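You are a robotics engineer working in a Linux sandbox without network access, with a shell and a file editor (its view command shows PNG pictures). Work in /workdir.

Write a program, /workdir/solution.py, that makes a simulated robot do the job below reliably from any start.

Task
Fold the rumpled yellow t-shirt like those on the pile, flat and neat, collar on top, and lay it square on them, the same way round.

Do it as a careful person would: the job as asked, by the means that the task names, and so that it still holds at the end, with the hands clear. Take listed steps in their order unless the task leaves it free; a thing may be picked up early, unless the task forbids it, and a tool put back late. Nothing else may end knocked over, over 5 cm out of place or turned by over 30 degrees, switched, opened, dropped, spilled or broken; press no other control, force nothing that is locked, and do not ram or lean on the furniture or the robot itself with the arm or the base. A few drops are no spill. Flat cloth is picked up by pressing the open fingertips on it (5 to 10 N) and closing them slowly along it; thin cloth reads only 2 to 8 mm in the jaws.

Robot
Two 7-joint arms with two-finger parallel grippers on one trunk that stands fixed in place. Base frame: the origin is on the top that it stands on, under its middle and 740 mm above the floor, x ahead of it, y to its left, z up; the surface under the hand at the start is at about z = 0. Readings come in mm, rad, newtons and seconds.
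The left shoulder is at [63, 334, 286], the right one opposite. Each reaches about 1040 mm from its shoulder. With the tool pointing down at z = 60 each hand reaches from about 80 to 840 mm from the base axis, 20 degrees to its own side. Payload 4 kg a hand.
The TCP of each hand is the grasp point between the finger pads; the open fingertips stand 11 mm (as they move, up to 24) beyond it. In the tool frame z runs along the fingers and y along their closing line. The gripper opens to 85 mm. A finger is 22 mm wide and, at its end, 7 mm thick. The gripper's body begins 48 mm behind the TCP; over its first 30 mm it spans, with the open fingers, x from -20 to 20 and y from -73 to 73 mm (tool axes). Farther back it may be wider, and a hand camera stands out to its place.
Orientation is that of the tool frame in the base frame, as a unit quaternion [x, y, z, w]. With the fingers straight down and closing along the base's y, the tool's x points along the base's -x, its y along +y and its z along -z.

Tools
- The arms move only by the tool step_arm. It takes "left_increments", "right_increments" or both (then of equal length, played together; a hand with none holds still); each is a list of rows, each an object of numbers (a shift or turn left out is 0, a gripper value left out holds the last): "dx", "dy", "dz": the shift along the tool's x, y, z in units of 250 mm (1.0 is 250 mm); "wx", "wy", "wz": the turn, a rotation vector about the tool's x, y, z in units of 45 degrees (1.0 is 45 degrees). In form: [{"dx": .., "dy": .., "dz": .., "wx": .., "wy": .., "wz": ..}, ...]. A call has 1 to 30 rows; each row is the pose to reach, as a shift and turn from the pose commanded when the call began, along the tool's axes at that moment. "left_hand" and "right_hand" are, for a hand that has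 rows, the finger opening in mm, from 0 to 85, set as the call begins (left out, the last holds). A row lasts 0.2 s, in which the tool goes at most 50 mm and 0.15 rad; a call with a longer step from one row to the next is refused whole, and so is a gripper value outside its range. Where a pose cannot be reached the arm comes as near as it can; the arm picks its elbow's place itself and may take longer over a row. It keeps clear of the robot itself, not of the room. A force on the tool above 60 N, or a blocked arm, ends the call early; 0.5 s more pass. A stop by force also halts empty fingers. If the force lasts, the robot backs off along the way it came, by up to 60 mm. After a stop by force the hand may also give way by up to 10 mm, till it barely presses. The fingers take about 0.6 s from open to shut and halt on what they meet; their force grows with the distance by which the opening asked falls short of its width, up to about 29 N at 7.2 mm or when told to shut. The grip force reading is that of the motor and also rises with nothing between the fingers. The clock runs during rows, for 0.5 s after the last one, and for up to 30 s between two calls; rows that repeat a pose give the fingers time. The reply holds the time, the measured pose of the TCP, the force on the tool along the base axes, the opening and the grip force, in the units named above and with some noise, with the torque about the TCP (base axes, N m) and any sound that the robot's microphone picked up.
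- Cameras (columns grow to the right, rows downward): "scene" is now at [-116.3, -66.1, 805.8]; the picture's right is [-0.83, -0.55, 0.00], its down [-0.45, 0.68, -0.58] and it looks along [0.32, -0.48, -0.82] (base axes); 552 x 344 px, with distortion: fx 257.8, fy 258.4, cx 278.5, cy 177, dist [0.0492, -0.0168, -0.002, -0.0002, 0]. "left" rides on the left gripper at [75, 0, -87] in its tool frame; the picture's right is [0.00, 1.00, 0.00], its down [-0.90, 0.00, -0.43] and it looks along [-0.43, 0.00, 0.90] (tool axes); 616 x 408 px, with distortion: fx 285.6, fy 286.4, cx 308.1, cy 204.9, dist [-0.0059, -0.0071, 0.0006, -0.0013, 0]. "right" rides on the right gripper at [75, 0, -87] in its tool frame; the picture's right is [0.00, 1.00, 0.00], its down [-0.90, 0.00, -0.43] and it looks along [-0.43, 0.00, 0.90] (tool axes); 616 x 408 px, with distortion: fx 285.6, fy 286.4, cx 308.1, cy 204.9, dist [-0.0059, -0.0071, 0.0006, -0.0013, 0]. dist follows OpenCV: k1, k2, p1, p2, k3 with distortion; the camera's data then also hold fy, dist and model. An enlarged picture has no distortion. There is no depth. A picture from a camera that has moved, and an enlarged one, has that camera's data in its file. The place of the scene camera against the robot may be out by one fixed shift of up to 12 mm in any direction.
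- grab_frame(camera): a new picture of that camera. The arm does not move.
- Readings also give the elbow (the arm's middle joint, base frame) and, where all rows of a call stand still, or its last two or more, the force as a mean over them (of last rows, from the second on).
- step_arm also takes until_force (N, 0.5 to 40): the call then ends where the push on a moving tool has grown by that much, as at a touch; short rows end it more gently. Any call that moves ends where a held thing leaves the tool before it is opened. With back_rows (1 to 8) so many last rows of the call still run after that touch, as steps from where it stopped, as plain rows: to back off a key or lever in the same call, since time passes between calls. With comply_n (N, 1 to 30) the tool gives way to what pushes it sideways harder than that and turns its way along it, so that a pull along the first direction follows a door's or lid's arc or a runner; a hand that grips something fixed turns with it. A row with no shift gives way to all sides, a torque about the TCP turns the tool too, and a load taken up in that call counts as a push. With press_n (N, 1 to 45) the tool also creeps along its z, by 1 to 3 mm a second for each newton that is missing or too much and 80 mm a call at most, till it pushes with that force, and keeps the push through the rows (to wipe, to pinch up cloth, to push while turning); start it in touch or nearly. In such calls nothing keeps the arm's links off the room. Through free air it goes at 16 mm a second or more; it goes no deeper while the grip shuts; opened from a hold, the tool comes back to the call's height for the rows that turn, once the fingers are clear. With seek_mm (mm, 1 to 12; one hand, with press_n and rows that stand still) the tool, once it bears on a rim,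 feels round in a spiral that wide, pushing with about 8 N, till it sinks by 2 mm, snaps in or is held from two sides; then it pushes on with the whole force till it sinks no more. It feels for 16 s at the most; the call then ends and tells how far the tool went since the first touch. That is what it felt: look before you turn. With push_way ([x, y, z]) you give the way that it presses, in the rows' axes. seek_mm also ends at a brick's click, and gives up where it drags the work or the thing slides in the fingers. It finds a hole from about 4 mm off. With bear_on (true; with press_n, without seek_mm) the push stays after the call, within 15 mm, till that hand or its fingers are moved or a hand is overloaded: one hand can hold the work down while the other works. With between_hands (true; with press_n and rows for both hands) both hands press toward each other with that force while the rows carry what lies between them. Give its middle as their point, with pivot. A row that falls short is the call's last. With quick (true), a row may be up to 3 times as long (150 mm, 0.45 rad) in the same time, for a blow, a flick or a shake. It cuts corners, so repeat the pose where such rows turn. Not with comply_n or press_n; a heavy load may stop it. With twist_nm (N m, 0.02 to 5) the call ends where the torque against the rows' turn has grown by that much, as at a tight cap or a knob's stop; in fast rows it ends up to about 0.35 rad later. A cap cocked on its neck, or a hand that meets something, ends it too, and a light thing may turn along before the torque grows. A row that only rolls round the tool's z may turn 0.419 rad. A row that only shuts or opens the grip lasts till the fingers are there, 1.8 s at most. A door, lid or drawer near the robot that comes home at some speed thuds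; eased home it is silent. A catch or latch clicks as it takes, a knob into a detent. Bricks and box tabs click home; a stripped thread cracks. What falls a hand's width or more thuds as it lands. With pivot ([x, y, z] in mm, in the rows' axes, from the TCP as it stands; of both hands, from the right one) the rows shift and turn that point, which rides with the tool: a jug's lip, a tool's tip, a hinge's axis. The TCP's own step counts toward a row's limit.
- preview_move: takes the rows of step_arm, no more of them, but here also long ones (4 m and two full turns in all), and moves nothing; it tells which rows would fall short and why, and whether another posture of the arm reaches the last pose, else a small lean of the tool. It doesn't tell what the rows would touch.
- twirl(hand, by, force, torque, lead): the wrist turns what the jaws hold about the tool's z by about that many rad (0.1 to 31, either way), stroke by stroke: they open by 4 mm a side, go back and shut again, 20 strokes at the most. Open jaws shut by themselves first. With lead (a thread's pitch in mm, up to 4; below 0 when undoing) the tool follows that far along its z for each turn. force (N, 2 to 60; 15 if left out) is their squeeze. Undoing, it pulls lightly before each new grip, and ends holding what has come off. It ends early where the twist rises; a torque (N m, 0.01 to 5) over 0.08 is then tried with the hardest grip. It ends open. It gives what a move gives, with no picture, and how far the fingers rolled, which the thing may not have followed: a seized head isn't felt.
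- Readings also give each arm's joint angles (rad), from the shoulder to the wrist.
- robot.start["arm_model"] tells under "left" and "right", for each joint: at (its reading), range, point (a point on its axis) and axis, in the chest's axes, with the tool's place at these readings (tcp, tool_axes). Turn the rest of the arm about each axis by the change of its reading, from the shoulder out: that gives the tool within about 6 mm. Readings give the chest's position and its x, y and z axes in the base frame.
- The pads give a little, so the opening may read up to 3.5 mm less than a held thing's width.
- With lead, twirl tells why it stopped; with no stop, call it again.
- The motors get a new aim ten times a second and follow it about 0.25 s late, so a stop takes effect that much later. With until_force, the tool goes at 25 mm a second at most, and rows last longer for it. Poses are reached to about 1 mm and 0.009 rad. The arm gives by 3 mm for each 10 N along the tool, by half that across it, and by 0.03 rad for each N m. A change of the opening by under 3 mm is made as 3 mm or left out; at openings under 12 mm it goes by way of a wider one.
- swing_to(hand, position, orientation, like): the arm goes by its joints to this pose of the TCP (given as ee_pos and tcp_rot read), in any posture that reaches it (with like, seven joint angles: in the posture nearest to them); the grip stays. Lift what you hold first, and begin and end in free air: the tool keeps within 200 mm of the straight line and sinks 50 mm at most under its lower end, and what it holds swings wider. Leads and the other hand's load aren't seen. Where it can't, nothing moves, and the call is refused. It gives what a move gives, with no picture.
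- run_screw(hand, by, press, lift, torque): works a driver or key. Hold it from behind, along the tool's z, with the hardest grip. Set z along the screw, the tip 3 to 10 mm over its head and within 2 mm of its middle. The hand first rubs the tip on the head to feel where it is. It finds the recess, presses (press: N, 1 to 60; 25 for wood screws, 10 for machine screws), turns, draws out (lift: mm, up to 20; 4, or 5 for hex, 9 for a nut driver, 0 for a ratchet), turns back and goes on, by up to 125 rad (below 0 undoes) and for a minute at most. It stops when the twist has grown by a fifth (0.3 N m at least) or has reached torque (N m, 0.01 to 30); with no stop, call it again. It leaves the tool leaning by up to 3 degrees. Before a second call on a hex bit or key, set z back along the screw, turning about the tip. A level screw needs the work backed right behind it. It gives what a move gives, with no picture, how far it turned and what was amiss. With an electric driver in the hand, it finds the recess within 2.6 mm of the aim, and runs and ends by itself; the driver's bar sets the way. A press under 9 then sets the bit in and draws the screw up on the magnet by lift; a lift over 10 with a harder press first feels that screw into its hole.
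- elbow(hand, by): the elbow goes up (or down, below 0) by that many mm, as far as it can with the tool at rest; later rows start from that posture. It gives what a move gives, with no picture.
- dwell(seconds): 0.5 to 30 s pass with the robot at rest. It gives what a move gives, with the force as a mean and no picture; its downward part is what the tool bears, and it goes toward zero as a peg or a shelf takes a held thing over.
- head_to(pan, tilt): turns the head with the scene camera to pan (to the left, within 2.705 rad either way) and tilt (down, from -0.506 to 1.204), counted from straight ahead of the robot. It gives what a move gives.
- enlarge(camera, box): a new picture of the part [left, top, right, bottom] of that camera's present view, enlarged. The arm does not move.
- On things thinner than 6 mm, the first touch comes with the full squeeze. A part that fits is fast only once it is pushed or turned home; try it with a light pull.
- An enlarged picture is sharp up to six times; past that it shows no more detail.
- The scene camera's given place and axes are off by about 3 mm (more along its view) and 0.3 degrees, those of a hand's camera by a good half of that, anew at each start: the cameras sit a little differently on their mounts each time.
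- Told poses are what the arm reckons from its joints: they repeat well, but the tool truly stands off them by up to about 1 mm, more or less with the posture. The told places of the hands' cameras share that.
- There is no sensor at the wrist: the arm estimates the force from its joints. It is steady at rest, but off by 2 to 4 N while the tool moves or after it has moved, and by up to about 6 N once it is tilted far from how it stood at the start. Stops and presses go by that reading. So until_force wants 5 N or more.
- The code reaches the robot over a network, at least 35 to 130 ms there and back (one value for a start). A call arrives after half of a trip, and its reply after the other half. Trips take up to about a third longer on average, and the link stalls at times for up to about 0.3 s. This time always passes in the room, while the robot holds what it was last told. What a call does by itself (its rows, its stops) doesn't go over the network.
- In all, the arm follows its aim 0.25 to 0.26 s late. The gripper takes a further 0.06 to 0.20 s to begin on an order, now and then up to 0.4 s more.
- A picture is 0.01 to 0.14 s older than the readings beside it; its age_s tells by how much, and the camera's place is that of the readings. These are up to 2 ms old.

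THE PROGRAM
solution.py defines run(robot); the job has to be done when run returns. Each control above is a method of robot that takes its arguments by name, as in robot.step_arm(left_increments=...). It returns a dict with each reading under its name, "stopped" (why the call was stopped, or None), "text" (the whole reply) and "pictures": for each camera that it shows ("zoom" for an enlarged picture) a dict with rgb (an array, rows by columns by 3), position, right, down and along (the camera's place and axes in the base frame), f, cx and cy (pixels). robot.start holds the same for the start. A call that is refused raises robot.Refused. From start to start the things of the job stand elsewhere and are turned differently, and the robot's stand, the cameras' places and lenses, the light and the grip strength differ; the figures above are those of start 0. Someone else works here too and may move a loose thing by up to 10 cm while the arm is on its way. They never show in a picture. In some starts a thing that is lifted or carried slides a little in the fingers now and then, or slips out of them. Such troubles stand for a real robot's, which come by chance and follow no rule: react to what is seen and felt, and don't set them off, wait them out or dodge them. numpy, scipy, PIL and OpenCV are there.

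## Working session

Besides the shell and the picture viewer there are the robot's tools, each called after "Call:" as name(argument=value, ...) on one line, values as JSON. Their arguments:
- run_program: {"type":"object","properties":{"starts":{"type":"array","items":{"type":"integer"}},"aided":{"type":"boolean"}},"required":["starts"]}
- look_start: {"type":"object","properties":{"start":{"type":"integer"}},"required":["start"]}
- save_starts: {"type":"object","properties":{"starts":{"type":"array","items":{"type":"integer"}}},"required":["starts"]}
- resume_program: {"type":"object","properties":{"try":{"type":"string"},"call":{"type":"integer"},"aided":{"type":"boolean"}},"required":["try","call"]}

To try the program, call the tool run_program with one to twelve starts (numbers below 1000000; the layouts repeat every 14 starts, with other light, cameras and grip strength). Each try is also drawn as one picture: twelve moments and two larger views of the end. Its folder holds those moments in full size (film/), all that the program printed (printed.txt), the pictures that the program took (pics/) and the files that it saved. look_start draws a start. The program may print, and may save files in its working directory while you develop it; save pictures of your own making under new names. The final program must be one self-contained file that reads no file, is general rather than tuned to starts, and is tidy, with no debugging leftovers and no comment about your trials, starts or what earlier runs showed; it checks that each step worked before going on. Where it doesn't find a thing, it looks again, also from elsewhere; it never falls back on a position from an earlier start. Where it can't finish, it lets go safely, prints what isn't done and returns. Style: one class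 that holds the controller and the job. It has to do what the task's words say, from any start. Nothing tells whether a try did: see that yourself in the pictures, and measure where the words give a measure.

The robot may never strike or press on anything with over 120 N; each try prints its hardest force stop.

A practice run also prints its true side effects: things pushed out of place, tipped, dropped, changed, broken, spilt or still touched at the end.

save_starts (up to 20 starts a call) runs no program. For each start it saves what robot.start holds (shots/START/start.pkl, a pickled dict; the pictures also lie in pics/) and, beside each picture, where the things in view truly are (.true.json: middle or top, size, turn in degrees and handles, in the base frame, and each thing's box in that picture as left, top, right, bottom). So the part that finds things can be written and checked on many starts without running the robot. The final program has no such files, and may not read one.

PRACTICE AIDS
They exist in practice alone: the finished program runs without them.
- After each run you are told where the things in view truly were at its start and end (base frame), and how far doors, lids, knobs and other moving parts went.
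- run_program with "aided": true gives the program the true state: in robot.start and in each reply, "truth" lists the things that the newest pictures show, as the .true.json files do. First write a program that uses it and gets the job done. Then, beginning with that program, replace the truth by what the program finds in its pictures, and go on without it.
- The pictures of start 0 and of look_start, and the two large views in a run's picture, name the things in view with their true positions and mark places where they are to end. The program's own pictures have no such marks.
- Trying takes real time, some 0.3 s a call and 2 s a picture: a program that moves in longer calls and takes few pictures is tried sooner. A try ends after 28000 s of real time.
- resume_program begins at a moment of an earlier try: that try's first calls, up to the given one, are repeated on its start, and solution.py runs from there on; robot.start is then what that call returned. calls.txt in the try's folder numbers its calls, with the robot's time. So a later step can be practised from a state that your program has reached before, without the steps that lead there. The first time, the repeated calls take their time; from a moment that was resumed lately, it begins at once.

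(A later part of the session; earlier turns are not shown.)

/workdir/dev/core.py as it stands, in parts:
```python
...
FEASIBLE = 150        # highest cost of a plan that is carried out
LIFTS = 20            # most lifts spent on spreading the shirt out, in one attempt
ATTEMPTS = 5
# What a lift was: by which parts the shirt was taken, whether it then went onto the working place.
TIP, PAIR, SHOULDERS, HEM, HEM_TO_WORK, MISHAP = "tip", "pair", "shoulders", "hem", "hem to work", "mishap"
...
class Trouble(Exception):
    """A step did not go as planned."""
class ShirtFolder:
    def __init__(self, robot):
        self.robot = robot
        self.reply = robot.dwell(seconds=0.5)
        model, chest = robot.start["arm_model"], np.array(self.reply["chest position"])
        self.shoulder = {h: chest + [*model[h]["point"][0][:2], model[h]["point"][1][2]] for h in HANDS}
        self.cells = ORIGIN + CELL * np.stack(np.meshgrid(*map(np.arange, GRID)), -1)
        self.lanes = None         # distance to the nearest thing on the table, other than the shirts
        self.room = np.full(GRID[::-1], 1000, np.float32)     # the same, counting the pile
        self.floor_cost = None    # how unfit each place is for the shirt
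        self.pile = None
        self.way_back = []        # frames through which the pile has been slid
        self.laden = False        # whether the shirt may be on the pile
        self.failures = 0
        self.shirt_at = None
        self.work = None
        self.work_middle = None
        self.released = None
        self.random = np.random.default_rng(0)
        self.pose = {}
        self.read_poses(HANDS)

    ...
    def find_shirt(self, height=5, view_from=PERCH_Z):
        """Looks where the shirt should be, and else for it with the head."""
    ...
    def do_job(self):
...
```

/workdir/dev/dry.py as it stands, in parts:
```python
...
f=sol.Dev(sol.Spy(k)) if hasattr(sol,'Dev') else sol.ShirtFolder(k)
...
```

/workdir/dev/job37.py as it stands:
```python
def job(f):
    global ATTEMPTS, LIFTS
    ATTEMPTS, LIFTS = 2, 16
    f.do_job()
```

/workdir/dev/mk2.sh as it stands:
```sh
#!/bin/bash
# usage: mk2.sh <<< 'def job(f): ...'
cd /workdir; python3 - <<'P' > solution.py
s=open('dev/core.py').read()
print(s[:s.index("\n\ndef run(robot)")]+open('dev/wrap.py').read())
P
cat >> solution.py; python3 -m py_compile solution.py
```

```bash
cd /workdir; sed -n 900,1389p dev/core.py
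```

```text
    @staticmethod
    def hem_grips(left, right):
        frame = np.array([*right, bearing(left - right) - np.pi / 2])
        return [(*to_table(frame, (u, 9)), TOUCH_Z, frame[2] + np.pi) for u in (norm(left - right) - 10, 10)]

    @staticmethod
    def shoulder_grips(shirt, frame):
        local = to_frame(frame, shirt.outline)
        points = [local[np.argmin(abs(local[:, 0] - s * 140) - 0.3 * local[:, 1])] - (s * 5, 12) for s in (1, -1)]
        return [(*to_table(frame, p), TOUCH_Z, frame[2] + s * 0.45) for s, p in zip((1, -1), points)]

    def lay_face_down(self, grips, by_hem, face_up, stretch):
        """Lifts the opened shirt by its hem or shoulders, left grip first, and lays it face down.

        Where the arms would cross, it is laid sideways for the next lift. Returns the name of
        the move, or None if the grips are out of reach.
        """
        wanted, slack = grips[::-1] if face_up else grips, 5 if by_hem else 8
        plan = self.plan_lift(*wanted, slack)
        direct = plan.cost < 0.5 * FEASIBLE
        if not direct:
            other = self.plan_lift(*wanted[::-1], slack)
            direct = plan.cost < other.cost
            plan = plan if direct else other
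        if plan.cost > FEASIBLE:
            return None
        if direct and by_hem:
            onward = self.plan_lift(*wanted, slack, to_work=True)
            if onward.running[onward.marks[-1]] < plan.cost + 30 and onward.cost < plan.cost + 2 * FEASIBLE:
                plan = onward
        span = self.lift(plan, 32, 10 * stretch)
        if direct and by_hem:
            plan = self.plan_lay(self.pair_tracks({h: self.here(h) for h in HANDS}, self.work_stations(span)))
            if span < 350 and plan.cost < 2 * FEASIBLE:
                self.finish_lay(plan, to_table(self.work, (0, 220)))
                return HEM_TO_WORK
        sideways = np.array([-0.25, 0, 0.17, 0.34])
        angles = np.linspace(0.1, np.pi - 0.1, 11) if direct else np.r_[sideways, np.pi - sideways]
        headings = angles + np.pi / 2 * (1 if direct == by_hem else -1)
        self.lay_for_hem(span, by_hem, list(zip(angles, headings)))
        return HEM if by_hem else SHOULDERS

    def smooth(self, shirt, frame, flaws, moves):
        """Lifts the opened shirt by the end that lies better, so that the other end falls straight."""
        recent = [{HEM: True, HEM_TO_WORK: True, SHOULDERS: False}.get(move) for move in moves[-2:]]
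        by_hem = flaws.hem < 22 or flaws.top > (30 if recent[-1:] == [True] else 13)
        if recent == [by_hem] * 2 and moves[-1] != HEM or moves[-3:] == [HEM] * 3:
            by_hem = not by_hem
        if len(list(itertools.takewhile(MISHAP.__eq__, reversed(moves)))) % 2:
            by_hem = not by_hem
        corners = to_table(frame, self.hem_corners(to_frame(frame, shirt.outline)))
        for end in (by_hem, not by_hem):
            grips = self.hem_grips(*corners) if end else self.shoulder_grips(shirt, frame)
            stretch = norm(corners[0] - corners[1]) < 300 if end else flaws.top > 15
            move = self.lay_face_down(grips, end, shirt.ink > 1500, stretch)
            if move:
                return move
        return None

    def open_up(self, shirt, moves):
        """Lifts the rumpled shirt by its shoulders or hem if they show, else by two tips or by one."""
        tips, last = self.tips(shirt), moves[-1] if moves else MISHAP
        face_up, move, held = shirt.ink > 1500, None, self.released
        if last not in (MISHAP, SHOULDERS):
            frame = self.find_shoulders(shirt, tips)
            if frame is not None:
                move = self.lay_face_down(self.shoulder_grips(shirt, frame), False, face_up, False)
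        if last in (HEM, HEM_TO_WORK):
            # The hem was held away from its seams: the next hold is at the other end.
            across = unit(bearing(held[0] - held[1]) + np.pi / 2)
            tips = [tip for tip in tips if abs((tip.point - held[0]) @ across) > 200] or tips
        elif last != MISHAP and not move:
            likeness, hem = self.find_hem(shirt, tips)
            if likeness > 0.76:
                move = self.lay_face_down(self.hem_grips(*hem), True, face_up, norm(hem[0] - hem[1]) < 300)
        if move:
            return move
        if last != MISHAP and moves[-3:] != [PAIR] * 3:
            plan = self.choose_pair(tips, held if last in (PAIR, SHOULDERS) else None)
            if plan:
                span = self.lift(plan, 38, 6)
                self.lay_down(span, 330 if span > 430 else 420)
                return PAIR
        self.draw_out(self.choose_tip(shirt, tips))
        return TIP

    def spread_out(self):
        """Lifts and lays the shirt until it lies flat, face down, on the working place."""
        moves = []
        for _ in range(LIFTS):
            shirt = self.find_shirt()
            frame, move = self.fit(shirt, self.pattern())[0], None
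            try:
                if self.overlap(shirt, frame) > 0.76 and moves[-4:] != [MISHAP] * 4:
                    frame, flaws = self.flaws(shirt, frame)
                    slack = 2 * (moves.count(HEM_TO_WORK) - 1)
                    if (moves[-1:] == [HEM_TO_WORK] and shirt.ink < 300 and max(flaws.sides, flaws.top) < 12 + slack
                            and flaws.hem < 18 + 3 * slack and flaws.sleeves < 58 + 2 * slack
                            and abs(wrap(frame[2] - self.work[2])) < 0.4):
                        return shirt, frame
                    move = self.smooth(shirt, frame, flaws, moves)
                moves.append(move or self.open_up(shirt, moves))
            except Trouble as trouble:
                print(f"Trying again: {trouble}.")
                self.let_go()
                moves.append(MISHAP)
        raise Trouble("the shirt would not lie flat")

    def choose_pair(self, tips, held):
        """Plans the next lift of a shirt whose hem does not show: by its ends, or else by a fresh tip."""
        pairs = []
        for a, b in itertools.combinations(tips, 2):
            span = norm(a.point - b.point)
            if held is None:
                merit = span / 4 if span > 200 else -np.inf
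            else:
                across = unit(bearing(held[0] - held[1]) + np.pi / 2)
                old, fresh = sorted((a, b), key=lambda tip: abs((tip.point - held[0]) @ across))
                merit = abs((fresh.point - held[0]) @ across) / 4 - abs(span - 340) / 12 if span > 220 else -np.inf
                merit += 25 * (norm(held - old.point).min() < 60)
            if merit > -np.inf:
                pairs.append((merit - 80 * (a.fill + b.fill) + 8 * self.random.random(), a, b))
        plans = [(merit, self.plan_lift(*map(self.tip_grip, order))) for merit, a, b in sorted(pairs, key=lambda pair: -pair[0])[:4]
                 for order in ((a, b), (b, a))]
        plans = [(plan.cost / 4 - merit, plan) for merit, plan in plans if plan.cost < FEASIBLE]
        return min(plans, key=lambda option: option[0])[1] if plans else None

    # -------------------------------------------------------------------- folding

    def plan_either_way(self, tracks, tilt=0.0):
        """Plans a visit of two tracks, giving each to the hand that suits it."""
        return min((self.plan_visit(dict(zip(HANDS, order)), tilt, neat=True) for order in (tracks, tracks[::-1])),
                   key=lambda plan: plan.cost)

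    @staticmethod
    def side_tracks(frame, side, grips, edges):
        """Arcs that carry the grips (u, v) over, so that the folded side's edge runs through edges (u)."""
        tracks = []
        for (u, v), edge in zip(grips, edges):
            crease = edge - side * 5
            arm = abs(u - crease)
            arc = [(arm, TOUCH_Z), (0.8 * arm, 26 + 0.45 * arm), (0.1 * arm, 26 + 0.8 * arm),
                   (-0.6 * arm, 34 + 0.45 * arm), (8 - arm, 35)]
            tracks.append([(*to_table(frame, (crease + side * out, v)), z, frame[2] + side * np.pi / 2) for out, z in arc])
        return tracks

    def half_tracks(self, frame, grips, top):
        """Tracks that carry the hem's corners (u, v) up the back, leaving the pile's length below top (v)."""
        crease = top - self.pile.size[1] - 12
        tracks = []
        for u, v in grips:
            arm = crease - v
            arc = [(v, TOUCH_Z), (crease - 10, TOUCH_Z + 0.9 * arm), (crease + arm - 25, 80), (crease + arm, 48)]
            tracks.append([(*to_table(frame, (u, along)), z, frame[2] + np.pi) for along, z in arc])
        return tracks

    def choose_work_place(self):
        """Picks where the shirt is spread out: on bare table, with every fold in easy reach."""
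        blurred = cv2.GaussianBlur(np.minimum(self.floor_cost, 60), (0, 0), 65)
        self.work_middle = self.cells.reshape(-1, 2)[np.argmin(blurred)]
        grips = [(s * u, v) for s in (1, -1) for u, v in ((142, 18), (162, 318))]
        hems = self.cells[::8, ::8][self.floor_cost[::8, ::8] < 5]
        places = []
        for angle in np.linspace(-1.5, 1.5, 13):
            pinches = hems[:, None] + to_table(np.array([0, 0, angle]), grips)
            costs = self.site_costs(hems, angle) + (8 * excess(62 - sample(self.room, pinches))
                                                    + excess(165 - norm(pinches))).sum(1)
            for _ in range(3):
                best = np.argmin(costs)
                places.append((costs[best], np.array([*hems[best], angle])))
                costs = costs + 1e4 * (norm(hems - hems[best]) < 35)
        least = np.inf
        frames = [frame for _, frame in sorted(places, key=lambda place: place[0])[:18]]
        for _ in range(5):
            before = least
            for frame in frames:
                cost = self.site_costs(frame[None, :2], frame[2])[0]
                for step_cost in self.work_costs(frame):
                    cost += step_cost
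                    if cost > least:
                        break
                else:
                    least, self.work = cost, frame
            if before - least < 8:
                return
            frames = self.work + np.r_[np.eye(3), -np.eye(3), [[1, 0, -1], [-1, 0, 1]]] * [14, 24, 0.06]

    def site_costs(self, hems, angle):
        """Costs of spreading the shirt out with its hem's middle at these places."""
        points = hems[:, None] + to_table(np.array([0, 0, angle]), self.pattern())
        return (25 * np.minimum(sample(self.floor_cost, points), 200).mean(1) + 4 * abs(angle)
                + 10 * excess(72 - norm(points).min(1))
                + 2.5 * (norm(points.mean(1) - self.work_middle) / 100) ** 2
                + 12 * abs(wrap(angle + np.pi - self.pile.frame[2])))

    def work_costs(self, frame):
        """Costs of the folds and of the last lay, for a shirt in this frame."""
        half = self.pile.size[0] / 2
        yield self.plan_visit({h: [(*p, frame[2] + s * np.pi / 2) for p in self.slope(
            to_table(frame, (s * 135, 14)), frame[2] + np.pi, LENGTH)[::-1]] for h, s in SIDE.items()}).cost
        yield self.plan_either_way(self.half_tracks(frame, [(half - 16, 14), (16 - half, 14)], LENGTH), 0.1).cost
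        for s in (1, -1):
            yield self.plan_side(frame, s, (s * 142, 18), (s * 200, 318), [s * half] * 2).cost

    def plan_side(self, frame, side, hem, sleeve, edges):
        """Plans a side fold; the sleeve is gripped as far out as the room allows."""
        best = None
        for inward in (0, 19, 38):
            if best is None or inward < min(best.cost, abs(sleeve[0]) - 135):
                grips = [hem, (sleeve[0] - side * inward, sleeve[1])]
                plan = self.plan_either_way(self.side_tracks(frame, side, grips, edges))
                plan.cost += inward
                best = plan if best is None or plan.cost < best.cost else best
        return best

    @staticmethod
    def extreme(local, way):
        """The point of an outline that lies farthest that way."""
        if not len(local):
            raise Trouble("the shirt has lost its shape")
        reach = local @ way / norm(np.asarray(way, float))
        return local[reach > reach.max() - 2].mean(0)

    @staticmethod
    def edge(local, side, low, high):
        """Where the outline runs on one side (u), between two values of v."""
        band = local[(local[:, 1] > low) & (local[:, 1] < high) & (side * local[:, 0] > 0), 0]
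        if not len(band):
            raise Trouble("the shirt has lost its shape")
        return np.median(band)

    def fold(self, plan, opening, what):
        if plan.cost > 2 * FEASIBLE:
            raise Trouble(f"{what} is out of reach")
        self.pinch(plan, opening)
        self.carry_out(plan, 3, -4, 32)
        self.release(plan)

    def fold_sides(self, shirt, frame):
        """Folds both sides, with their sleeves, onto the back; returns the strip and its frame."""
        half = self.pile.size[0] / 2
        for side in (1, -1):
            local = to_frame(frame, shirt.outline)
            hem = self.extreme(local, (side, -1.2)) + [-side * 15, 17]
            tip = self.extreme(local[abs(local[:, 1] - 320) < 25], (side, 0.3)) - [side * 17, 5]
            edges = [side * half] * 2
            if side < 0:
                edges = [(self.edge(local, 1, *band) - 3 * half) / 2 for band in ((30, 100), (280, 360))]
            # A sleeve that lies tucked under comes out on top, pointing outward: it is folded farther in.
            edges[1] -= side * np.clip((190 - side * tip[0]) / 4, 0, 7)
            self.fold(self.plan_side(frame, side, hem, tip, edges), 26, "the side")
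            shirt, frame = self.check_side(frame, side)
        return shirt, frame

    def check_side(self, frame, side):
        """Looks at a side fold and turns in a sleeve that sticks out over it; returns the shirt and its frame."""
        half = self.pile.size[0] / 2
        pattern = self.pattern(half, half if side < 0 else 1000)
        self.shirt_at = to_table(frame, pattern).mean(0)
        for tucked in (False, True):
            shirt = self.find_shirt(8)
            frame = self.fit(shirt, pattern[abs(pattern[:, 0]) <= HALF_BODY], frame)[0]
            local = to_frame(frame, shirt.outline)
            u, v = self.extreme(local, (side, 0))
            if tucked or v < 230 or side * (u - self.edge(local, side, 130, 220)) < 23:
                break
            track = [(*point[:3], frame[2]) for point in self.side_tracks(frame, side, [(u - side * 10, v)], [side * 55])[0]]
            self.fold(min((self.plan_visit({h: track}) for h in HANDS), key=lambda plan: plan.cost), 26, "the sleeve")
        if side * u > half + 30:
            raise Trouble("a side fold did not hold")
        return shirt, frame

    def fold_in_half(self, strip, frame):
        """Folds the hem up over the back; returns the packet, still face down, and its frame."""
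        local = to_frame(frame, strip.outline)
        hem = np.median(local[(local[:, 1] < 60) & (abs(local[:, 0]) < 80), 1])
        grips = [(self.edge(local, side, hem + 15, hem + 70) - side * 17, hem + 14) for side in (1, -1)]
        self.fold(self.plan_either_way(self.half_tracks(frame, grips, local[:, 1].max()), 0.1), 38, "the hem")
        self.shirt_at = to_table(frame, (0, LENGTH - self.pile.size[1] / 2))
        return self.check_packet(frame[2])

    def check_packet(self, toward):
        packet = self.find_shirt(16, 400)
        frame, size = self.packet_frame(packet, toward)
        if abs(size - self.pile.size).max() > 25 + 4 * self.failures or packet.squareness < 0.895 - 0.015 * self.failures:
            raise Trouble("the folded shirt is not neat")
        return packet, frame

    # ------------------------------------------------------------------- stacking

    def plan_push(self, frame, goal, laden):
        """Plans to slide the pile from one frame to another, with the open fingers against one side.

        Beside a laden pile the hand stays upright, so that it keeps off the shirt on top.
        """
        shift = to_frame(frame, goal[:2])
        axis = np.argmax(abs(shift))
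        side = -np.sign(shift[axis]) * np.eye(2)[axis]
        track = [(*to_table(at, side * (self.pile.size / 2 + gap)), PUSH_Z, goal[2] + axis * np.pi / 2, 0, 0 if laden else np.nan)
                 for at, gap in ((frame, 40), (goal, 11), (goal, 36))]
        return self.plan_visit({self.nearer_hand(np.add(track[0], track[1])[:2] / 2): track}, tall=-100, neat=True)

    def push(self, goal):
        plan = self.plan_push(self.pile.frame, goal, self.laden)
        if plan.cost > 2 * FEASIBLE:
            raise Trouble("the side of the pile is out of reach")
        self.approach(plan, 85, True)
        self.carry_out(plan, 3, 4, 22)
        self.pile.frame = goal
        self.map_pile()
        self.carry_out(plan, 4, 6, 35)
        self.carry_out(plan, 6, -1, 110)

    def slide(self, goal, without=None):
        """Pushes the pile until it is seen near the goal."""
        for _ in range(4):
            if norm(self.pile.frame[:2] - goal[:2]) < 28:
                return
            try:
                self.push(goal)
            except Trouble as trouble:
                print(f"Trying again: {trouble}.")
                self.let_go()
            # A shirt that lies badly on the pile may hide its outline.
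            with suppress(*[Trouble] * self.laden):
                self.locate_pile(without)
        if norm(self.pile.frame[:2] - goal[:2]) > 42:
            raise Trouble("the pile would not slide")

    def return_pile(self):
        while self.way_back:
            self.slide(self.way_back[-1])
            self.way_back.pop()

    def fold_end_grips(self, packet, frame):
        local, grips = to_frame(frame, packet.outline), {}
        for h, side in SIDE.items():
            u = self.edge(local, side, local[:, 1].min() + 20, local[:, 1].min() + 70) - side * 16
            grips[h] = (*to_table(frame, (u, local[abs(local[:, 0] - u) < 10, 1].min() + 17)), TOUCH_Z, frame[2] + np.pi)
        return grips

    def plan_turn_over(self, grips, pile):
        """Plans to hang the packet from its folded end and to lay it face up on a pile in this frame."""
        gap, grasp = np.subtract(*grips.values())[:2], np.add(*grips.values())[:2] / 2
        angle, span = np.pi / 2 + wrap(bearing(gap) - np.pi / 2), norm(gap)
        stations = [(*(grasp + out * unit(angle - np.pi / 2)), z, angle, span) for out, z in ((15, 80), (125, 290))]
        stations += [(*to_table(pile, (0, out - self.pile.size[1] / 2)), self.pile.top + z,
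                      np.pi / 2 + wrap(pile[2] - np.pi), span)
                     for out, z in ((312, 300), (282, 250), (242, 222), (108, 115), (54, 71))]
        # Both hands lean alike, so that the packet hangs square between them.
        tracks = {h: [*track[:-4], *((*point, -lean) for point, lean in zip(track[-4:], (0.25, 0.25, 0.38, 0.48)))]
                  for h, track in self.pair_tracks(grips, stations).items()}
        return self.plan_visit(tracks, 0.12, tall=2 * LOW, neat=True)

    def choose_route(self, packet, grips):
        """Frames through which the pile is slid, in one or two legs, to where both hands reach it."""
        home, size = self.pile.frame, self.pile.size
        rim = np.array(list(itertools.product(np.linspace(-0.5, 0.5, 5), repeat=2))) * size
        free = np.minimum(self.lanes, -packet.depth - 25)

        def leg(start, way, lengths):
            cost = 0
            for length in lengths:
                frame = start + [*length * unit(way), 0]
                room = sample(free, to_table(frame, rim)).min()
                if room < -35:
                    return
                cost = max(cost, 2 * excess(15 - room) + 30 * excess(-10 - room))
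                yield frame, cost + length / 60

        routes = []
        for way in home[2] + np.arange(4) * np.pi / 2:
            for corner, cost in leg(home, way, range(40, 500, 20)):
                routes.append((cost, [home, corner]))
                for side in (1, -1):
                    routes += [(cost + more + 8, [home, corner, berth])
                               for berth, more in leg(corner, way + side * np.pi / 2, range(60, 360, 30))]
        guesses = [cost + max(norm(to_table(route[-1], (0, -size[1] / 2)) - self.shoulder[h][:2]) for h in HANDS) / 8
                   for cost, route in routes]
        least, best = np.inf, None
        for i in np.argsort(guesses)[:200]:
            cost, route = routes[i]
            for start, goal in zip(route, route[1:]):
                cost += (self.plan_push(start, goal, False).cost + self.plan_push(goal, start, True).cost) / 3
            if cost < least:
                cost += self.plan_turn_over(grips, route[-1]).cost
            if cost < least:
                least, best = cost, route
        if least > 3 * FEASIBLE:
            raise Trouble("the pile cannot be brought within reach of both hands")
        return best

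    def turn_over(self, packet, frame):
        plan = self.plan_turn_over(self.fold_end_grips(packet, frame), self.pile.frame)
        if plan.cost > 3 * FEASIBLE:
            raise Trouble("the pile is out of reach")
        self.pinch(plan, 44)
        self.laden = True
        self.carry_out(plan, 3, -7, 32)
        self.stay(HANDS, 8)
        if not all(self.holds(h) for h in HANDS):
            raise Trouble("the shirt slipped out of the fingers")
        self.carry_out(plan, -7, -4, 14)
        self.release(plan)

    def stack(self, packet, frame):
        """Slides the pile to where both hands reach it and turns the packet over onto it."""
        without = packet.depth > -18
        self.locate_pile(without)
        route = self.choose_route(packet, self.fold_end_grips(packet, frame))
        for start, goal in zip(route, route[1:]):
            self.way_back.append(start)
            self.slide(goal, without)
        for retry in (False, True):
            try:
                return self.turn_over(*(self.check_packet(frame[2]) if retry else (packet, frame)))
            except Trouble:
                if retry or self.laden:
                    raise
                self.let_go()

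    def pat(self):
        """Presses the shirt on the pile flat with the open fingertips."""
        pile, hand = self.pile, self.nearer_hand(self.pile.frame[:2])
        spots = [(u, v) for v in (-0.41, -0.2, 0, 0.18, 0.35) for u in (-0.26, 0.26)]
        plan = self.plan_visit({hand: [(*to_table(pile.frame, pile.size * spot), pile.top + 90, pile.frame[2] + np.pi / 2, 0)
                                       for spot in spots]}, tall=2 * LOW, neat=True)
        self.approach(plan, 45, False)
        for i in range(3, 3 + len(spots)):
            over = self.pose[hand]
            self.step({hand: [over - [0, 0, z, 0, 0, 0] for z in range(10, 71, 10)]}, until_force=10)
            self.follow({hand: [over]}, 30)
            self.carry_out(plan, i, i + 1)
        self.carry_out(plan, -3, -1, 110)

    def misfit(self):
        """By how many mm the shirt on the pile stands out over the pile's outline."""
        stack = self.view_pile(self.pile.frame[:2], self.pile.top + THICKNESS)[1]
        offset = to_frame(self.pile.frame, stack.emblem) - self.pile.emblem - (0, 10)
        if stack.ink < 0.8 * self.pile.ink or abs(offset).max() > 24 + self.failures:
            raise Trouble("the print of the shirt does not lie like those on the pile")
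        return (abs(to_frame(self.pile.frame, stack.outline)) - self.pile.size / 2).max()

    def clear_pile(self):
        """Takes the shirt off the pile, unless enough of it lies on the table to be taken there."""
        things = self.yellow_things(self.look_at(self.pile.frame[:2], PERCH_Z, 180), 5, self.pile_cells(45))
        if things:
            self.shirt_at = things[0].middle
        else:
            self.draw_out((*to_table(self.pile.frame, (0, self.pile.size[1] / 4)), TOUCH_Z + self.pile.top + 10,
                           self.pile.frame[2]))
        self.laden = False

    # ------------------------------------------------------------------- the job

    def attempt(self):
        self.choose_work_place()
        if self.laden:
            self.clear_pile()
        self.stack(*self.fold_in_half(*self.fold_sides(*self.spread_out())))
        self.pat()
        misfit = self.misfit()
        self.return_pile()
        if max(misfit, (self.locate_pile() - self.pile.size).max() - 10) > 19 + 2 * self.failures:
            raise Trouble("the shirt does not lie square on the pile")

    def do_job(self):
        try:
            self.withdraw()
            self.survey()
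            while self.failures < ATTEMPTS:
                try:
                    self.attempt()
                    print("The shirt lies folded on the pile.")
                    return
                except Trouble as trouble:
                    self.failures += 1
                    print(f"Attempt {self.failures} failed: {trouble}.")
                    self.let_go()
                    self.return_pile()
            print("Not done: the shirt does not lie neatly folded on the pile.")
        except Trouble as trouble:
            print(f"Not done: {trouble}." + " The pile is not back in its place." * bool(self.way_back))
            with suppress(Trouble):
                self.let_go()


def run(robot):
    ShirtFolder(robot).do_job()
```

```bash
cd /workdir; cat dev/wrap.py; cat dev/dry.py
```

```text
# ---------------------------------------------------------------- development only
import time as _time, traceback as _tb, pickle as _pk
np.set_printoptions(precision=2, suppress=True, linewidth=220)
_LOG = open("log.txt", "w")
_T0 = _time.time()
def log(*a):
    _LOG.write(" ".join(str(x) for x in a) + "\n"); _LOG.flush()


class Spy:
    def __init__(self, robot):
        self._r, self.start, self.Refused, self.n, self.t, self.pics = robot, robot.start, robot.Refused, 0, 0, 0
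    def __getattr__(self, name):
        def call(**k):
            self.n += 1
            try:
                r = getattr(self._r, name)(**k)
            except self.Refused as e:
                log("  REFUSED", name, str(e)[:400]); raise
            if "left_ee_pos" in r:
                self.t = r["time"]
                hs = [h for h in HANDS if h + "_increments" in k or k.get("hand") == h]
                opt = {a: b for a, b in k.items() if not a.endswith("_increments") and a not in ("position", "orientation", "like")}
                log(f"  #{self.n} [{r['time']:.1f}] {name[:4]}", len(k.get(hs[0] + "_increments", [])) if hs else "", opt,
                    *(f"|{h[0]} {np.round(r[h+'_ee_pos']).astype(int).tolist()} F={r[h+'_ft_force']} w={r[h+'_width']} g={r[h+'_gripper_force']} j={np.round(r[h+'_joint angles'],1).tolist()}" for h in hs),
                    ("STOPPED " + str(r["stopped"])) if r["stopped"] else "")
                note = [l for l in r["text"].split("\n") if not l.startswith(("left_", "right_", "time", "chest", "head", "left joints", "right joints", "stops so far"))]
                if note: log("    NOTE", str(note)[:500])
            elif r.get("pictures"):
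                log(f"  #{self.n} picture", k)
                t = r.get("truth")
                if t:
                    t = t["things"] if isinstance(t, dict) else t
                    for o in t:
                        if o["name"] == "yellow t-shirt" and o.get("own_corners"):
                            log("    TRUTH", np.array(o["own_corners"], int).tolist(), np.array(o["neck"], int).tolist(), o.get("lies_open"), o.get("top_z"))
                            log("    CORNERS", np.array(o["corners"], int).tolist(), o["centre"])
                        elif o["name"].startswith("folded") and o.get("centre"):
                            log("    TRUTH pile", o["centre"], o["yaw"])
            return r
        return call


def _brief(x):
    if isinstance(x, SimpleNamespace):
        return "{" + " ".join(f"{k}={_brief(v)}" for k, v in vars(x).items() if k in ("cost", "point", "fill", "area", "middle", "squareness", "ink", "box", "sides", "top", "hem", "sleeves")) + "}"
    if isinstance(x, (tuple, list)):
        return "(" + ", ".join(_brief(v) for v in x[:9]) + ")"
    if isinstance(x, np.ndarray):
        return str(x) if x.size < 13 else f"arr(max {abs(x).max():.0f})"
    if isinstance(x, dict):
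        return "dict"
    return f"{x:.2f}" if isinstance(x, (float, np.floating)) else str(x)


def _traced(name):
    plain = getattr(ShirtFolder, name)
    static = isinstance(ShirtFolder.__dict__[name], staticmethod)
    def method(self, *a, **k):
        if name not in QUIET: log(f"[{self.robot.t:.0f}s {_time.time() - _T0:.0f}r] > {name}", _brief(a))
        try:
            out = plain(*a, **k) if static else plain(self, *a, **k)
        except Trouble as e:
            log("  TROUBLE in", name, e); raise
        if out is not None: log(f"   < {name}", _brief(out))
        if name == "find_shirt": self.shot(out)
        if name in ("survey", "choose_work_place", "locate_pile", "measure_pile"):
            log("   state", self.pile, self.work, self.work_middle)
        if name == "choose_work_place":
            _pk.dump({k: getattr(self, k) for k in ("pile", "work", "work_middle")}, open("state.pkl", "wb"))
            cv2.imwrite("room.png", np.clip(self.lanes + 128, 0, 255).astype(np.uint8))
        if name in ("pinch", "finish_lay"): log("   poses", {h: p[a[0].marks[3 if name == "pinch" else -4]] for h, p in a[0].poses.items()})
        return out
    return method


class Dev(ShirtFolder):
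    shots = 0
    def shot(self, thing):
        self.shots += 1
        v = thing.view.astype(np.uint8).copy()
        px = lambda p: tuple(int(round(a)) for a in (np.asarray(p)[:2] - ORIGIN) / CELL)
        for p in thing.outline[::3]: v[px(p)[::-1]] = (255, 255, 255)
        for t in ShirtFolder.tips(thing): cv2.line(v, px(t.point), px(t.point + 25 * unit(t.line)), (255, 0, 0), 1)
        for h in HANDS:
            cv2.circle(v, px(self.shoulder[h]), 23, (0, 255, 255), 1)
        cv2.circle(v, px((0, 0)), 25, (0, 255, 255), 1)
        cx, cy = px(thing.middle)
        v = cv2.getRectSubPix(v, (340, 340), (cx, cy)).transpose(1, 0, 2)[::-1, ::-1, ::-1].copy()
        cv2.putText(v, f"{self.shots} t={self.robot.t:.0f} #{self.robot.n} {np.round(thing.middle).astype(int)}", (3, 13), 0, 0.42, (255, 255, 255))
        cv2.imwrite(f"shot{self.shots:02d}.png", v)


QUIET = ("tips", "find_shoulders", "find_hem", "flaws", "fit", "plan_lift", "overlap")
for _name in ("survey locate_pile measure_pile choose_work_place find_shirt tips find_hem find_shoulders flaws overlap draw_out lay_face_down choose_pair pinch lift lay_down finish_lay "
              "let_go spread_out smooth open_up fold_sides fold_in_half check_packet push slide choose_route stack fold turn_over pat misfit clear_pile return_pile attempt").split():
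    if _name in ShirtFolder.__dict__:
        setattr(Dev, _name, _traced(_name))


def restore(f, run):
    vars(f).update(_pk.load(open(f"/workdir/runs/{run}/state.pkl", "rb")))
    f.lanes = cv2.imread(f"/workdir/runs/{run}/room.png", 0).astype(np.float32) - 128
    f.map_pile()


def peek(f, hand):
    """Head picture of a hand."""
    p = f.pose[hand][:3] - [0, 0, 100]
    f.robot.head_to(pan=float(bearing(p)), tilt=float(np.arctan2(806 - p[2], norm(p[:2]))))
    f.robot.enlarge(camera="scene", box=[166, 87, 386, 257])


def run(robot):
    try:
        job(Dev(Spy(robot)))
    except BaseException:
        log(_tb.format_exc()); print(_tb.format_exc().splitlines()[-1])
    log("END", _time.time() - _T0)


"""Runs solution.py's job on the kinematic fake with scripted sights. usage: dry.py start [attempts]"""
import sys,os; sys.path.insert(0,'/workdir/dev')
from smoke import *
os.makedirs(f'/tmp/dry{sys.argv[1]}',exist_ok=True); os.chdir(f'/tmp/dry{sys.argv[1]}')
import importlib.util
sp=importlib.util.spec_from_file_location('sol','/workdir/solution.py'); sol=importlib.util.module_from_spec(sp); sp.loader.exec_module(sol)
s=int(sys.argv[1])
g,heap,pic=setup(s)
k=Kin(g.robot.start); k.head_to=lambda **a:k.out(); k.enlarge=lambda **a:{}; k.grab_frame=lambda camera:{'pictures':{camera:pic}}
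f=sol.Dev(sol.Spy(k)) if hasattr(sol,'Dev') else sol.ShirtFolder(k)
rect=np.array([(-1,-1),(1,-1),(1,1),(-1,1)])*[92,111]
S=pickle.load(open('/tmp/samples.pkl','rb')); rnd=np.random.default_rng(s)
def survey():
    f.pile=g.pile; f.lanes=g.lanes; f.map_pile(); f.shirt_at=heap.middle
f.survey=survey
n=[0]; bad=[int(sys.argv[2]) if len(sys.argv)>2 else 0]
def find(height=5,view=0):
    n[0]+=1; i=n[0]
    if height==16: n[0]=0; return synth(f,to_table(f.work,rect+[0,319]))
    if height==8: f.k=getattr(f,'k',0)+1; return synth(f,to_table(f.work,f.pattern(94,1000 if f.k%2 else 94)))
    if i==1: return synth(f,heap.outline)
    if i<6:
        q=S[rnd.integers(len(S))]; return synth(f,q[2]-q[7]+f.work_middle,q[3],q[4])
    return synth(f,to_table(f.work,f.pattern()))
f.find_shirt=find
def view(near,top,without=None,back=130):
    f.look_at(near,400,back); fr=f.pile.frame+[*rnd.normal(0,4,2),0.02]
    off=0
    if f.laden and bad[0]: bad[0]-=1; off=40
    return pic,synth(f,to_table(fr,rect),4700,to_table(fr,f.pile.emblem+off))
f.view_pile=view; f.yellow_things=lambda *a:[]
if len(sys.argv)>2: f.do_job()
else: sol.job(f)
if hasattr(sol,'Dev'):
    sol._LOG.flush()
    print(''.join(l[:150].rstrip('\n')+'\n' for l in open('log.txt') if ' > ' in l and any(w in l for w in ('draw_out','lay_face','choose_pair','fold ','push','turn_over','clear','let_go')) or 'TROUBLE' in l))
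```

```bash
cd /workdir; export OMP_NUM_THREADS=1; dev/mk2.sh < dev/job37.py; for s in 0 4; do echo == $s; time python3 dev/dry.py $s 2>&1 | tail -30; done
```

```text
== 0
The shirt lies folded on the pile.
[0s 27r] > draw_out ((294.45, -361.50, 28, 2.62))
[0s 28r] > lay_face_down (((250.41, -196.69, 28, -2.03), (94.55, 23.41, 28, -2.93)), False, False, False)
[0s 31r] > lay_face_down (((83.24, 25.19, 28, 3.69), (226.25, -207.50, 28, 3.69)), True, False, True)
[0s 34r] > lay_face_down (((451.91, 153.23, 28, 0.43), (466.10, -110.77, 28, -0.47)), False, False, True)
[0s 36r] > choose_pair (({point=[124. 146.] fill=0.27}, {point=[ 314. -150.] fill=0.29}, {point=[ 476. -134.] fill=0.35}, {point=[ 380. -156.] fill=0.
[0s 38r] > lay_face_down (((285.69, 280.26, 28, 2.08), (31.63, 137.55, 28, 2.08)), True, False, False)
[0s 39r] > fold ({cost=31.21}, 26, the side)
[0s 39r] > fold ({cost=13.46}, 26, the side)
[0s 39r] > fold ({cost=16.68}, 38, the hem)
[0s 64r] > push ([ 444.5  -497.16    1.62])
[0s 64r] > push ([ 434.78 -317.42    1.62])
[0s 64r] > turn_over ({area=41472 box=((308.04, -62.07), (185.29, 224.15), 29.15) middle=[308. -62.] squareness=1.00 ink=0}, [308.04 -62.07  -1.06])
[0s 65r] > push ([ 444.5  -497.16    1.62])
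[0s 65r] > push ([ 684.15 -484.21    1.62])

== 4
The shirt lies folded on the pile.
[0s 23r] > draw_out ((249.56, -354.90, 28, 2.53))
[0s 24r] > choose_pair (({point=[314. 228.] fill=0.25}, {point=[ 276. -238.] fill=0.27}, {point=[  86. -170.] fill=0.31}, {point=[148. 146.] fill=0.34
[0s 24r] > lay_face_down (((25.94, -46.33, 28, 4.03), (253.93, -231.91, 28, 4.03)), True, False, False)
[0s 25r] > lay_face_down (((39.41, -83.23, 28, 4.26), (307.90, -212.55, 28, 4.26)), True, False, False)
[0s 25r] > lay_face_down (((405.91, 147.23, 28, 0.43), (420.10, -116.77, 28, -0.47)), False, False, True)
[0s 25r] > lay_face_down (((91.76, 165.38, 28, 3.07), (73.19, -94.67, 28, 3.07)), True, False, True)
[0s 28r] > lay_face_down (((292.07, 261.26, 28, 1.95), (22.23, 152.97, 28, 1.95)), True, False, False)
[0s 28r] > fold ({cost=179.85}, 26, the side)
[0s 29r] > fold ({cost=55.49}, 26, the side)
[0s 29r] > fold ({cost=27.83}, 38, the hem)
[0s 37r] > push ([ 369.43 -496.72    1.63])
[0s 37r] > push ([ 360.07 -347.02    1.63])
[0s 38r] > turn_over ({area=41880 box=((270.48, -80.21), (186.44, 225.81), 21.80) middle=[271.01 -80.32] squareness=0.99 ink=0}, [270.48 -80.21  -1.19
[0s 38r] > push ([ 369.43 -496.72    1.63])
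[0s 38r] > push ([ 589.   -483.      1.63])

real	1m6.069s
user	1m5.655s
sys	0m0.436s

real	0m38.659s
user	0m38.424s
sys	0m0.269s
```

```bash
cd /workdir; export OMP_NUM_THREADS=1; python3 - <<'P'
s=open('dev/core.py').read()
def rep(a,b):
    global s
    assert s.count(a)==1,(a,s.count(a))
    s=s.replace(a,b)
rep('LIFTS = 20            # most lifts spent on spreading the shirt out, in one attempt\n','LIFTS = 50            # most lifts spent on spreading the shirt out, over all attempts\n')
rep('        self.failures = 0\n','        self.failures = 0\n        self.lifts = 0\n')
rep('''        for _ in range(LIFTS):
            shirt = self.find_shirt()
''','''        while self.lifts < LIFTS:
            shirt = self.find_shirt()
''')
rep('''                moves.append(MISHAP)
        raise Trouble("the shirt would not lie flat")''','''                moves.append(MISHAP)
            self.lifts += 1
        raise Trouble("the shirt would not lie flat")''')
rep('            while self.failures < ATTEMPTS:\n','            while self.failures < ATTEMPTS and self.lifts < LIFTS:\n')
open('dev/core.py','w').write(s)
P
cat > dev/job37.py <<'P'
def job(f):
    global ATTEMPTS, LIFTS
    ATTEMPTS, LIFTS = 2, 21
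    f.do_job()
P
dev/mk2.sh < dev/job37.py; for s in "2" "11" "0 1"; do echo == $s; python3 dev/dry.py $s 2>&1 | tail -32 | cut -c1-110; done
```

```text
== 2
The shirt lies folded on the pile.
[0s 21r] > draw_out ((475.50, 306.45, 28, -2.09))
[0s 22r] > choose_pair (({point=[506. -36.] fill=0.28}, {point=[498.  82.] fill=0.30}, {point=[510. 268.] fill
[0s 23r] > lay_face_down (((594.13, 32.47, 28, -0.65), (355.06, -91.03, 28, -1.55)), False, False, False)
[0s 25r] > lay_face_down (((576.78, 33.16, 28, -0.73), (326.01, -63.00, 28, -1.63)), False, False, False)
[0s 27r] > choose_pair (({point=[410. 370.] fill=0.23}, {point=[ 402. -122.] fill=0.29}, {point=[168. 234.] fi
[0s 28r] > lay_face_down (((137.73, 158.63, 28, 3.65), (280.01, -97.22, 28, 3.65)), True, False, False)
[0s 28r] > fold ({cost=6.97}, 26, the side)
[0s 28r] > fold ({cost=12.78}, 26, the side)
[0s 29r] > fold ({cost=30.31}, 38, the hem)
[0s 41r] > push ([700.2  372.3   -3.09])
[0s 41r] > turn_over ({area=41680 box=((480.15, 176.45), (225.23, 185.77), 28.52) middle=[479.84 176.15] squar
[0s 41r] > push ([684.01 671.87  -3.09])

== 11
The shirt lies folded on the pile.
[0s 15r] > draw_out ((404.35, -404.92, 28, 2.88))
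[0s 16r] > lay_face_down (((418.08, 191.69, 28, 0.97), (549.10, -45.63, 28, 0.07)), False, False, False)
[0s 18r] > lay_face_down (((404.62, 203.30, 28, 1.02), (551.20, -22.30, 28, 0.12)), False, False, False)
[0s 20r] > choose_pair (({point=[146. -34.] fill=0.28}, {point=[404. 126.] fill=0.29}, {point=[462. 156.] fill
[0s 22r] > lay_face_down (((134.78, 27.79, 28, 3.66), (266.84, -202.85, 28, 3.66)), True, False, True)
[0s 23r] > lay_face_down (((404.79, 261.58, 28, 1.90), (127.98, 166.73, 28, 1.90)), True, False, False)
[0s 24r] > fold ({cost=16.04}, 26, the side)
[0s 24r] > fold ({cost=9.56}, 26, the side)
[0s 24r] > fold ({cost=13.57}, 38, the hem)
[0s 50r] > push ([ 487.07 -592.52    1.59])
[0s 50r] > push ([ 481.2  -322.58    1.59])
[0s 50r] > turn_over ({area=41724 box=((362.00, -79.00), (185.31, 224.52), 18.43) middle=[362. -79.] squarenes
[0s 50r] > push ([ 487.07 -592.52    1.59])
[0s 51r] > push ([ 787.   -586.      1.59])

== 0 1
[0s 26r] > lay_face_down (((451.91, 153.23, 28, 0.43), (466.10, -110.77, 28, -0.47)), False, False, True)
[0s 27r] > choose_pair (({point=[124. 146.] fill=0.27}, {point=[ 314. -150.] fill=0.29}, {point=[ 476. -134.] 
[0s 28r] > lay_face_down (((285.69, 280.26, 28, 2.08), (31.63, 137.55, 28, 2.08)), True, False, False)
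[0s 29r] > fold ({cost=31.21}, 26, the side)
[0s 29r] > fold ({cost=13.46}, 26, the side)
[0s 30r] > fold ({cost=16.68}, 38, the hem)
[0s 48r] > push ([ 444.5  -497.16    1.62])
[0s 48r] > push ([ 434.78 -317.42    1.62])
[0s 48r] > turn_over ({area=41472 box=((308.04, -62.07), (185.29, 224.15), 29.15) middle=[308. -62.] squarenes
  TROUBLE in misfit the print of the shirt does not lie like those on the pile
  TROUBLE in attempt the print of the shirt does not lie like those on the pile
[0s 48r] > let_go ()
[0s 48r] > push ([ 444.5  -497.16    1.62])
[0s 49r] > push ([ 684.15 -484.21    1.62])
[0s 70r] > clear_pile ()
[0s 70r] > draw_out ((670.18, -429.38, 76, 1.65))
[0s 71r] > draw_out ((294.45, -361.50, 28, 2.62))
[0s 72r] > lay_face_down (((359.89, -225.75, 28, -0.72), (544.23, -17.52, 28, -0.72)), True, False, True)
[0s 72r] > lay_face_down (((100.49, -11.61, 28, 2.92), (264.23, 204.59, 28, 2.02)), False, False, False)
[0s 74r] > choose_pair (({point=[ 206. -152.] fill=0.25}, {point=[ 394. -116.] fill=0.27}, {point=[ 146. -100.
[0s 75r] > lay_face_down (((254.47, 207.31, 28, 2.75), (134.15, -82.22, 28, 2.75)), True, False, False)
[0s 75r] > choose_pair (({point=[ 190. -118.] fill=0.31}, {point=[458. -36.] fill=0.31}, {point=[ 214. -198.] 
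[0s 77r] > lay_face_down (((285.69, 280.26, 28, 2.08), (31.63, 137.55, 28, 2.08)), True, False, False)
[0s 78r] > fold ({cost=31.21}, 26, the side)
[0s 78r] > fold ({cost=13.46}, 26, the side)
[0s 78r] > fold ({cost=16.68}, 38, the hem)
[0s 99r] > push ([ 434.18 -509.78    1.67])
[0s 99r] > push ([ 416.27 -330.68    1.67])
[0s 99r] > turn_over ({area=41472 box=((308.04, -62.07), (185.29, 224.15), 29.15) middle=[308. -62.] squarenes
[0s 99r] > push ([ 434.18 -509.78    1.67])
[0s 99r] > push ([ 672.99 -485.9     1.67])
```

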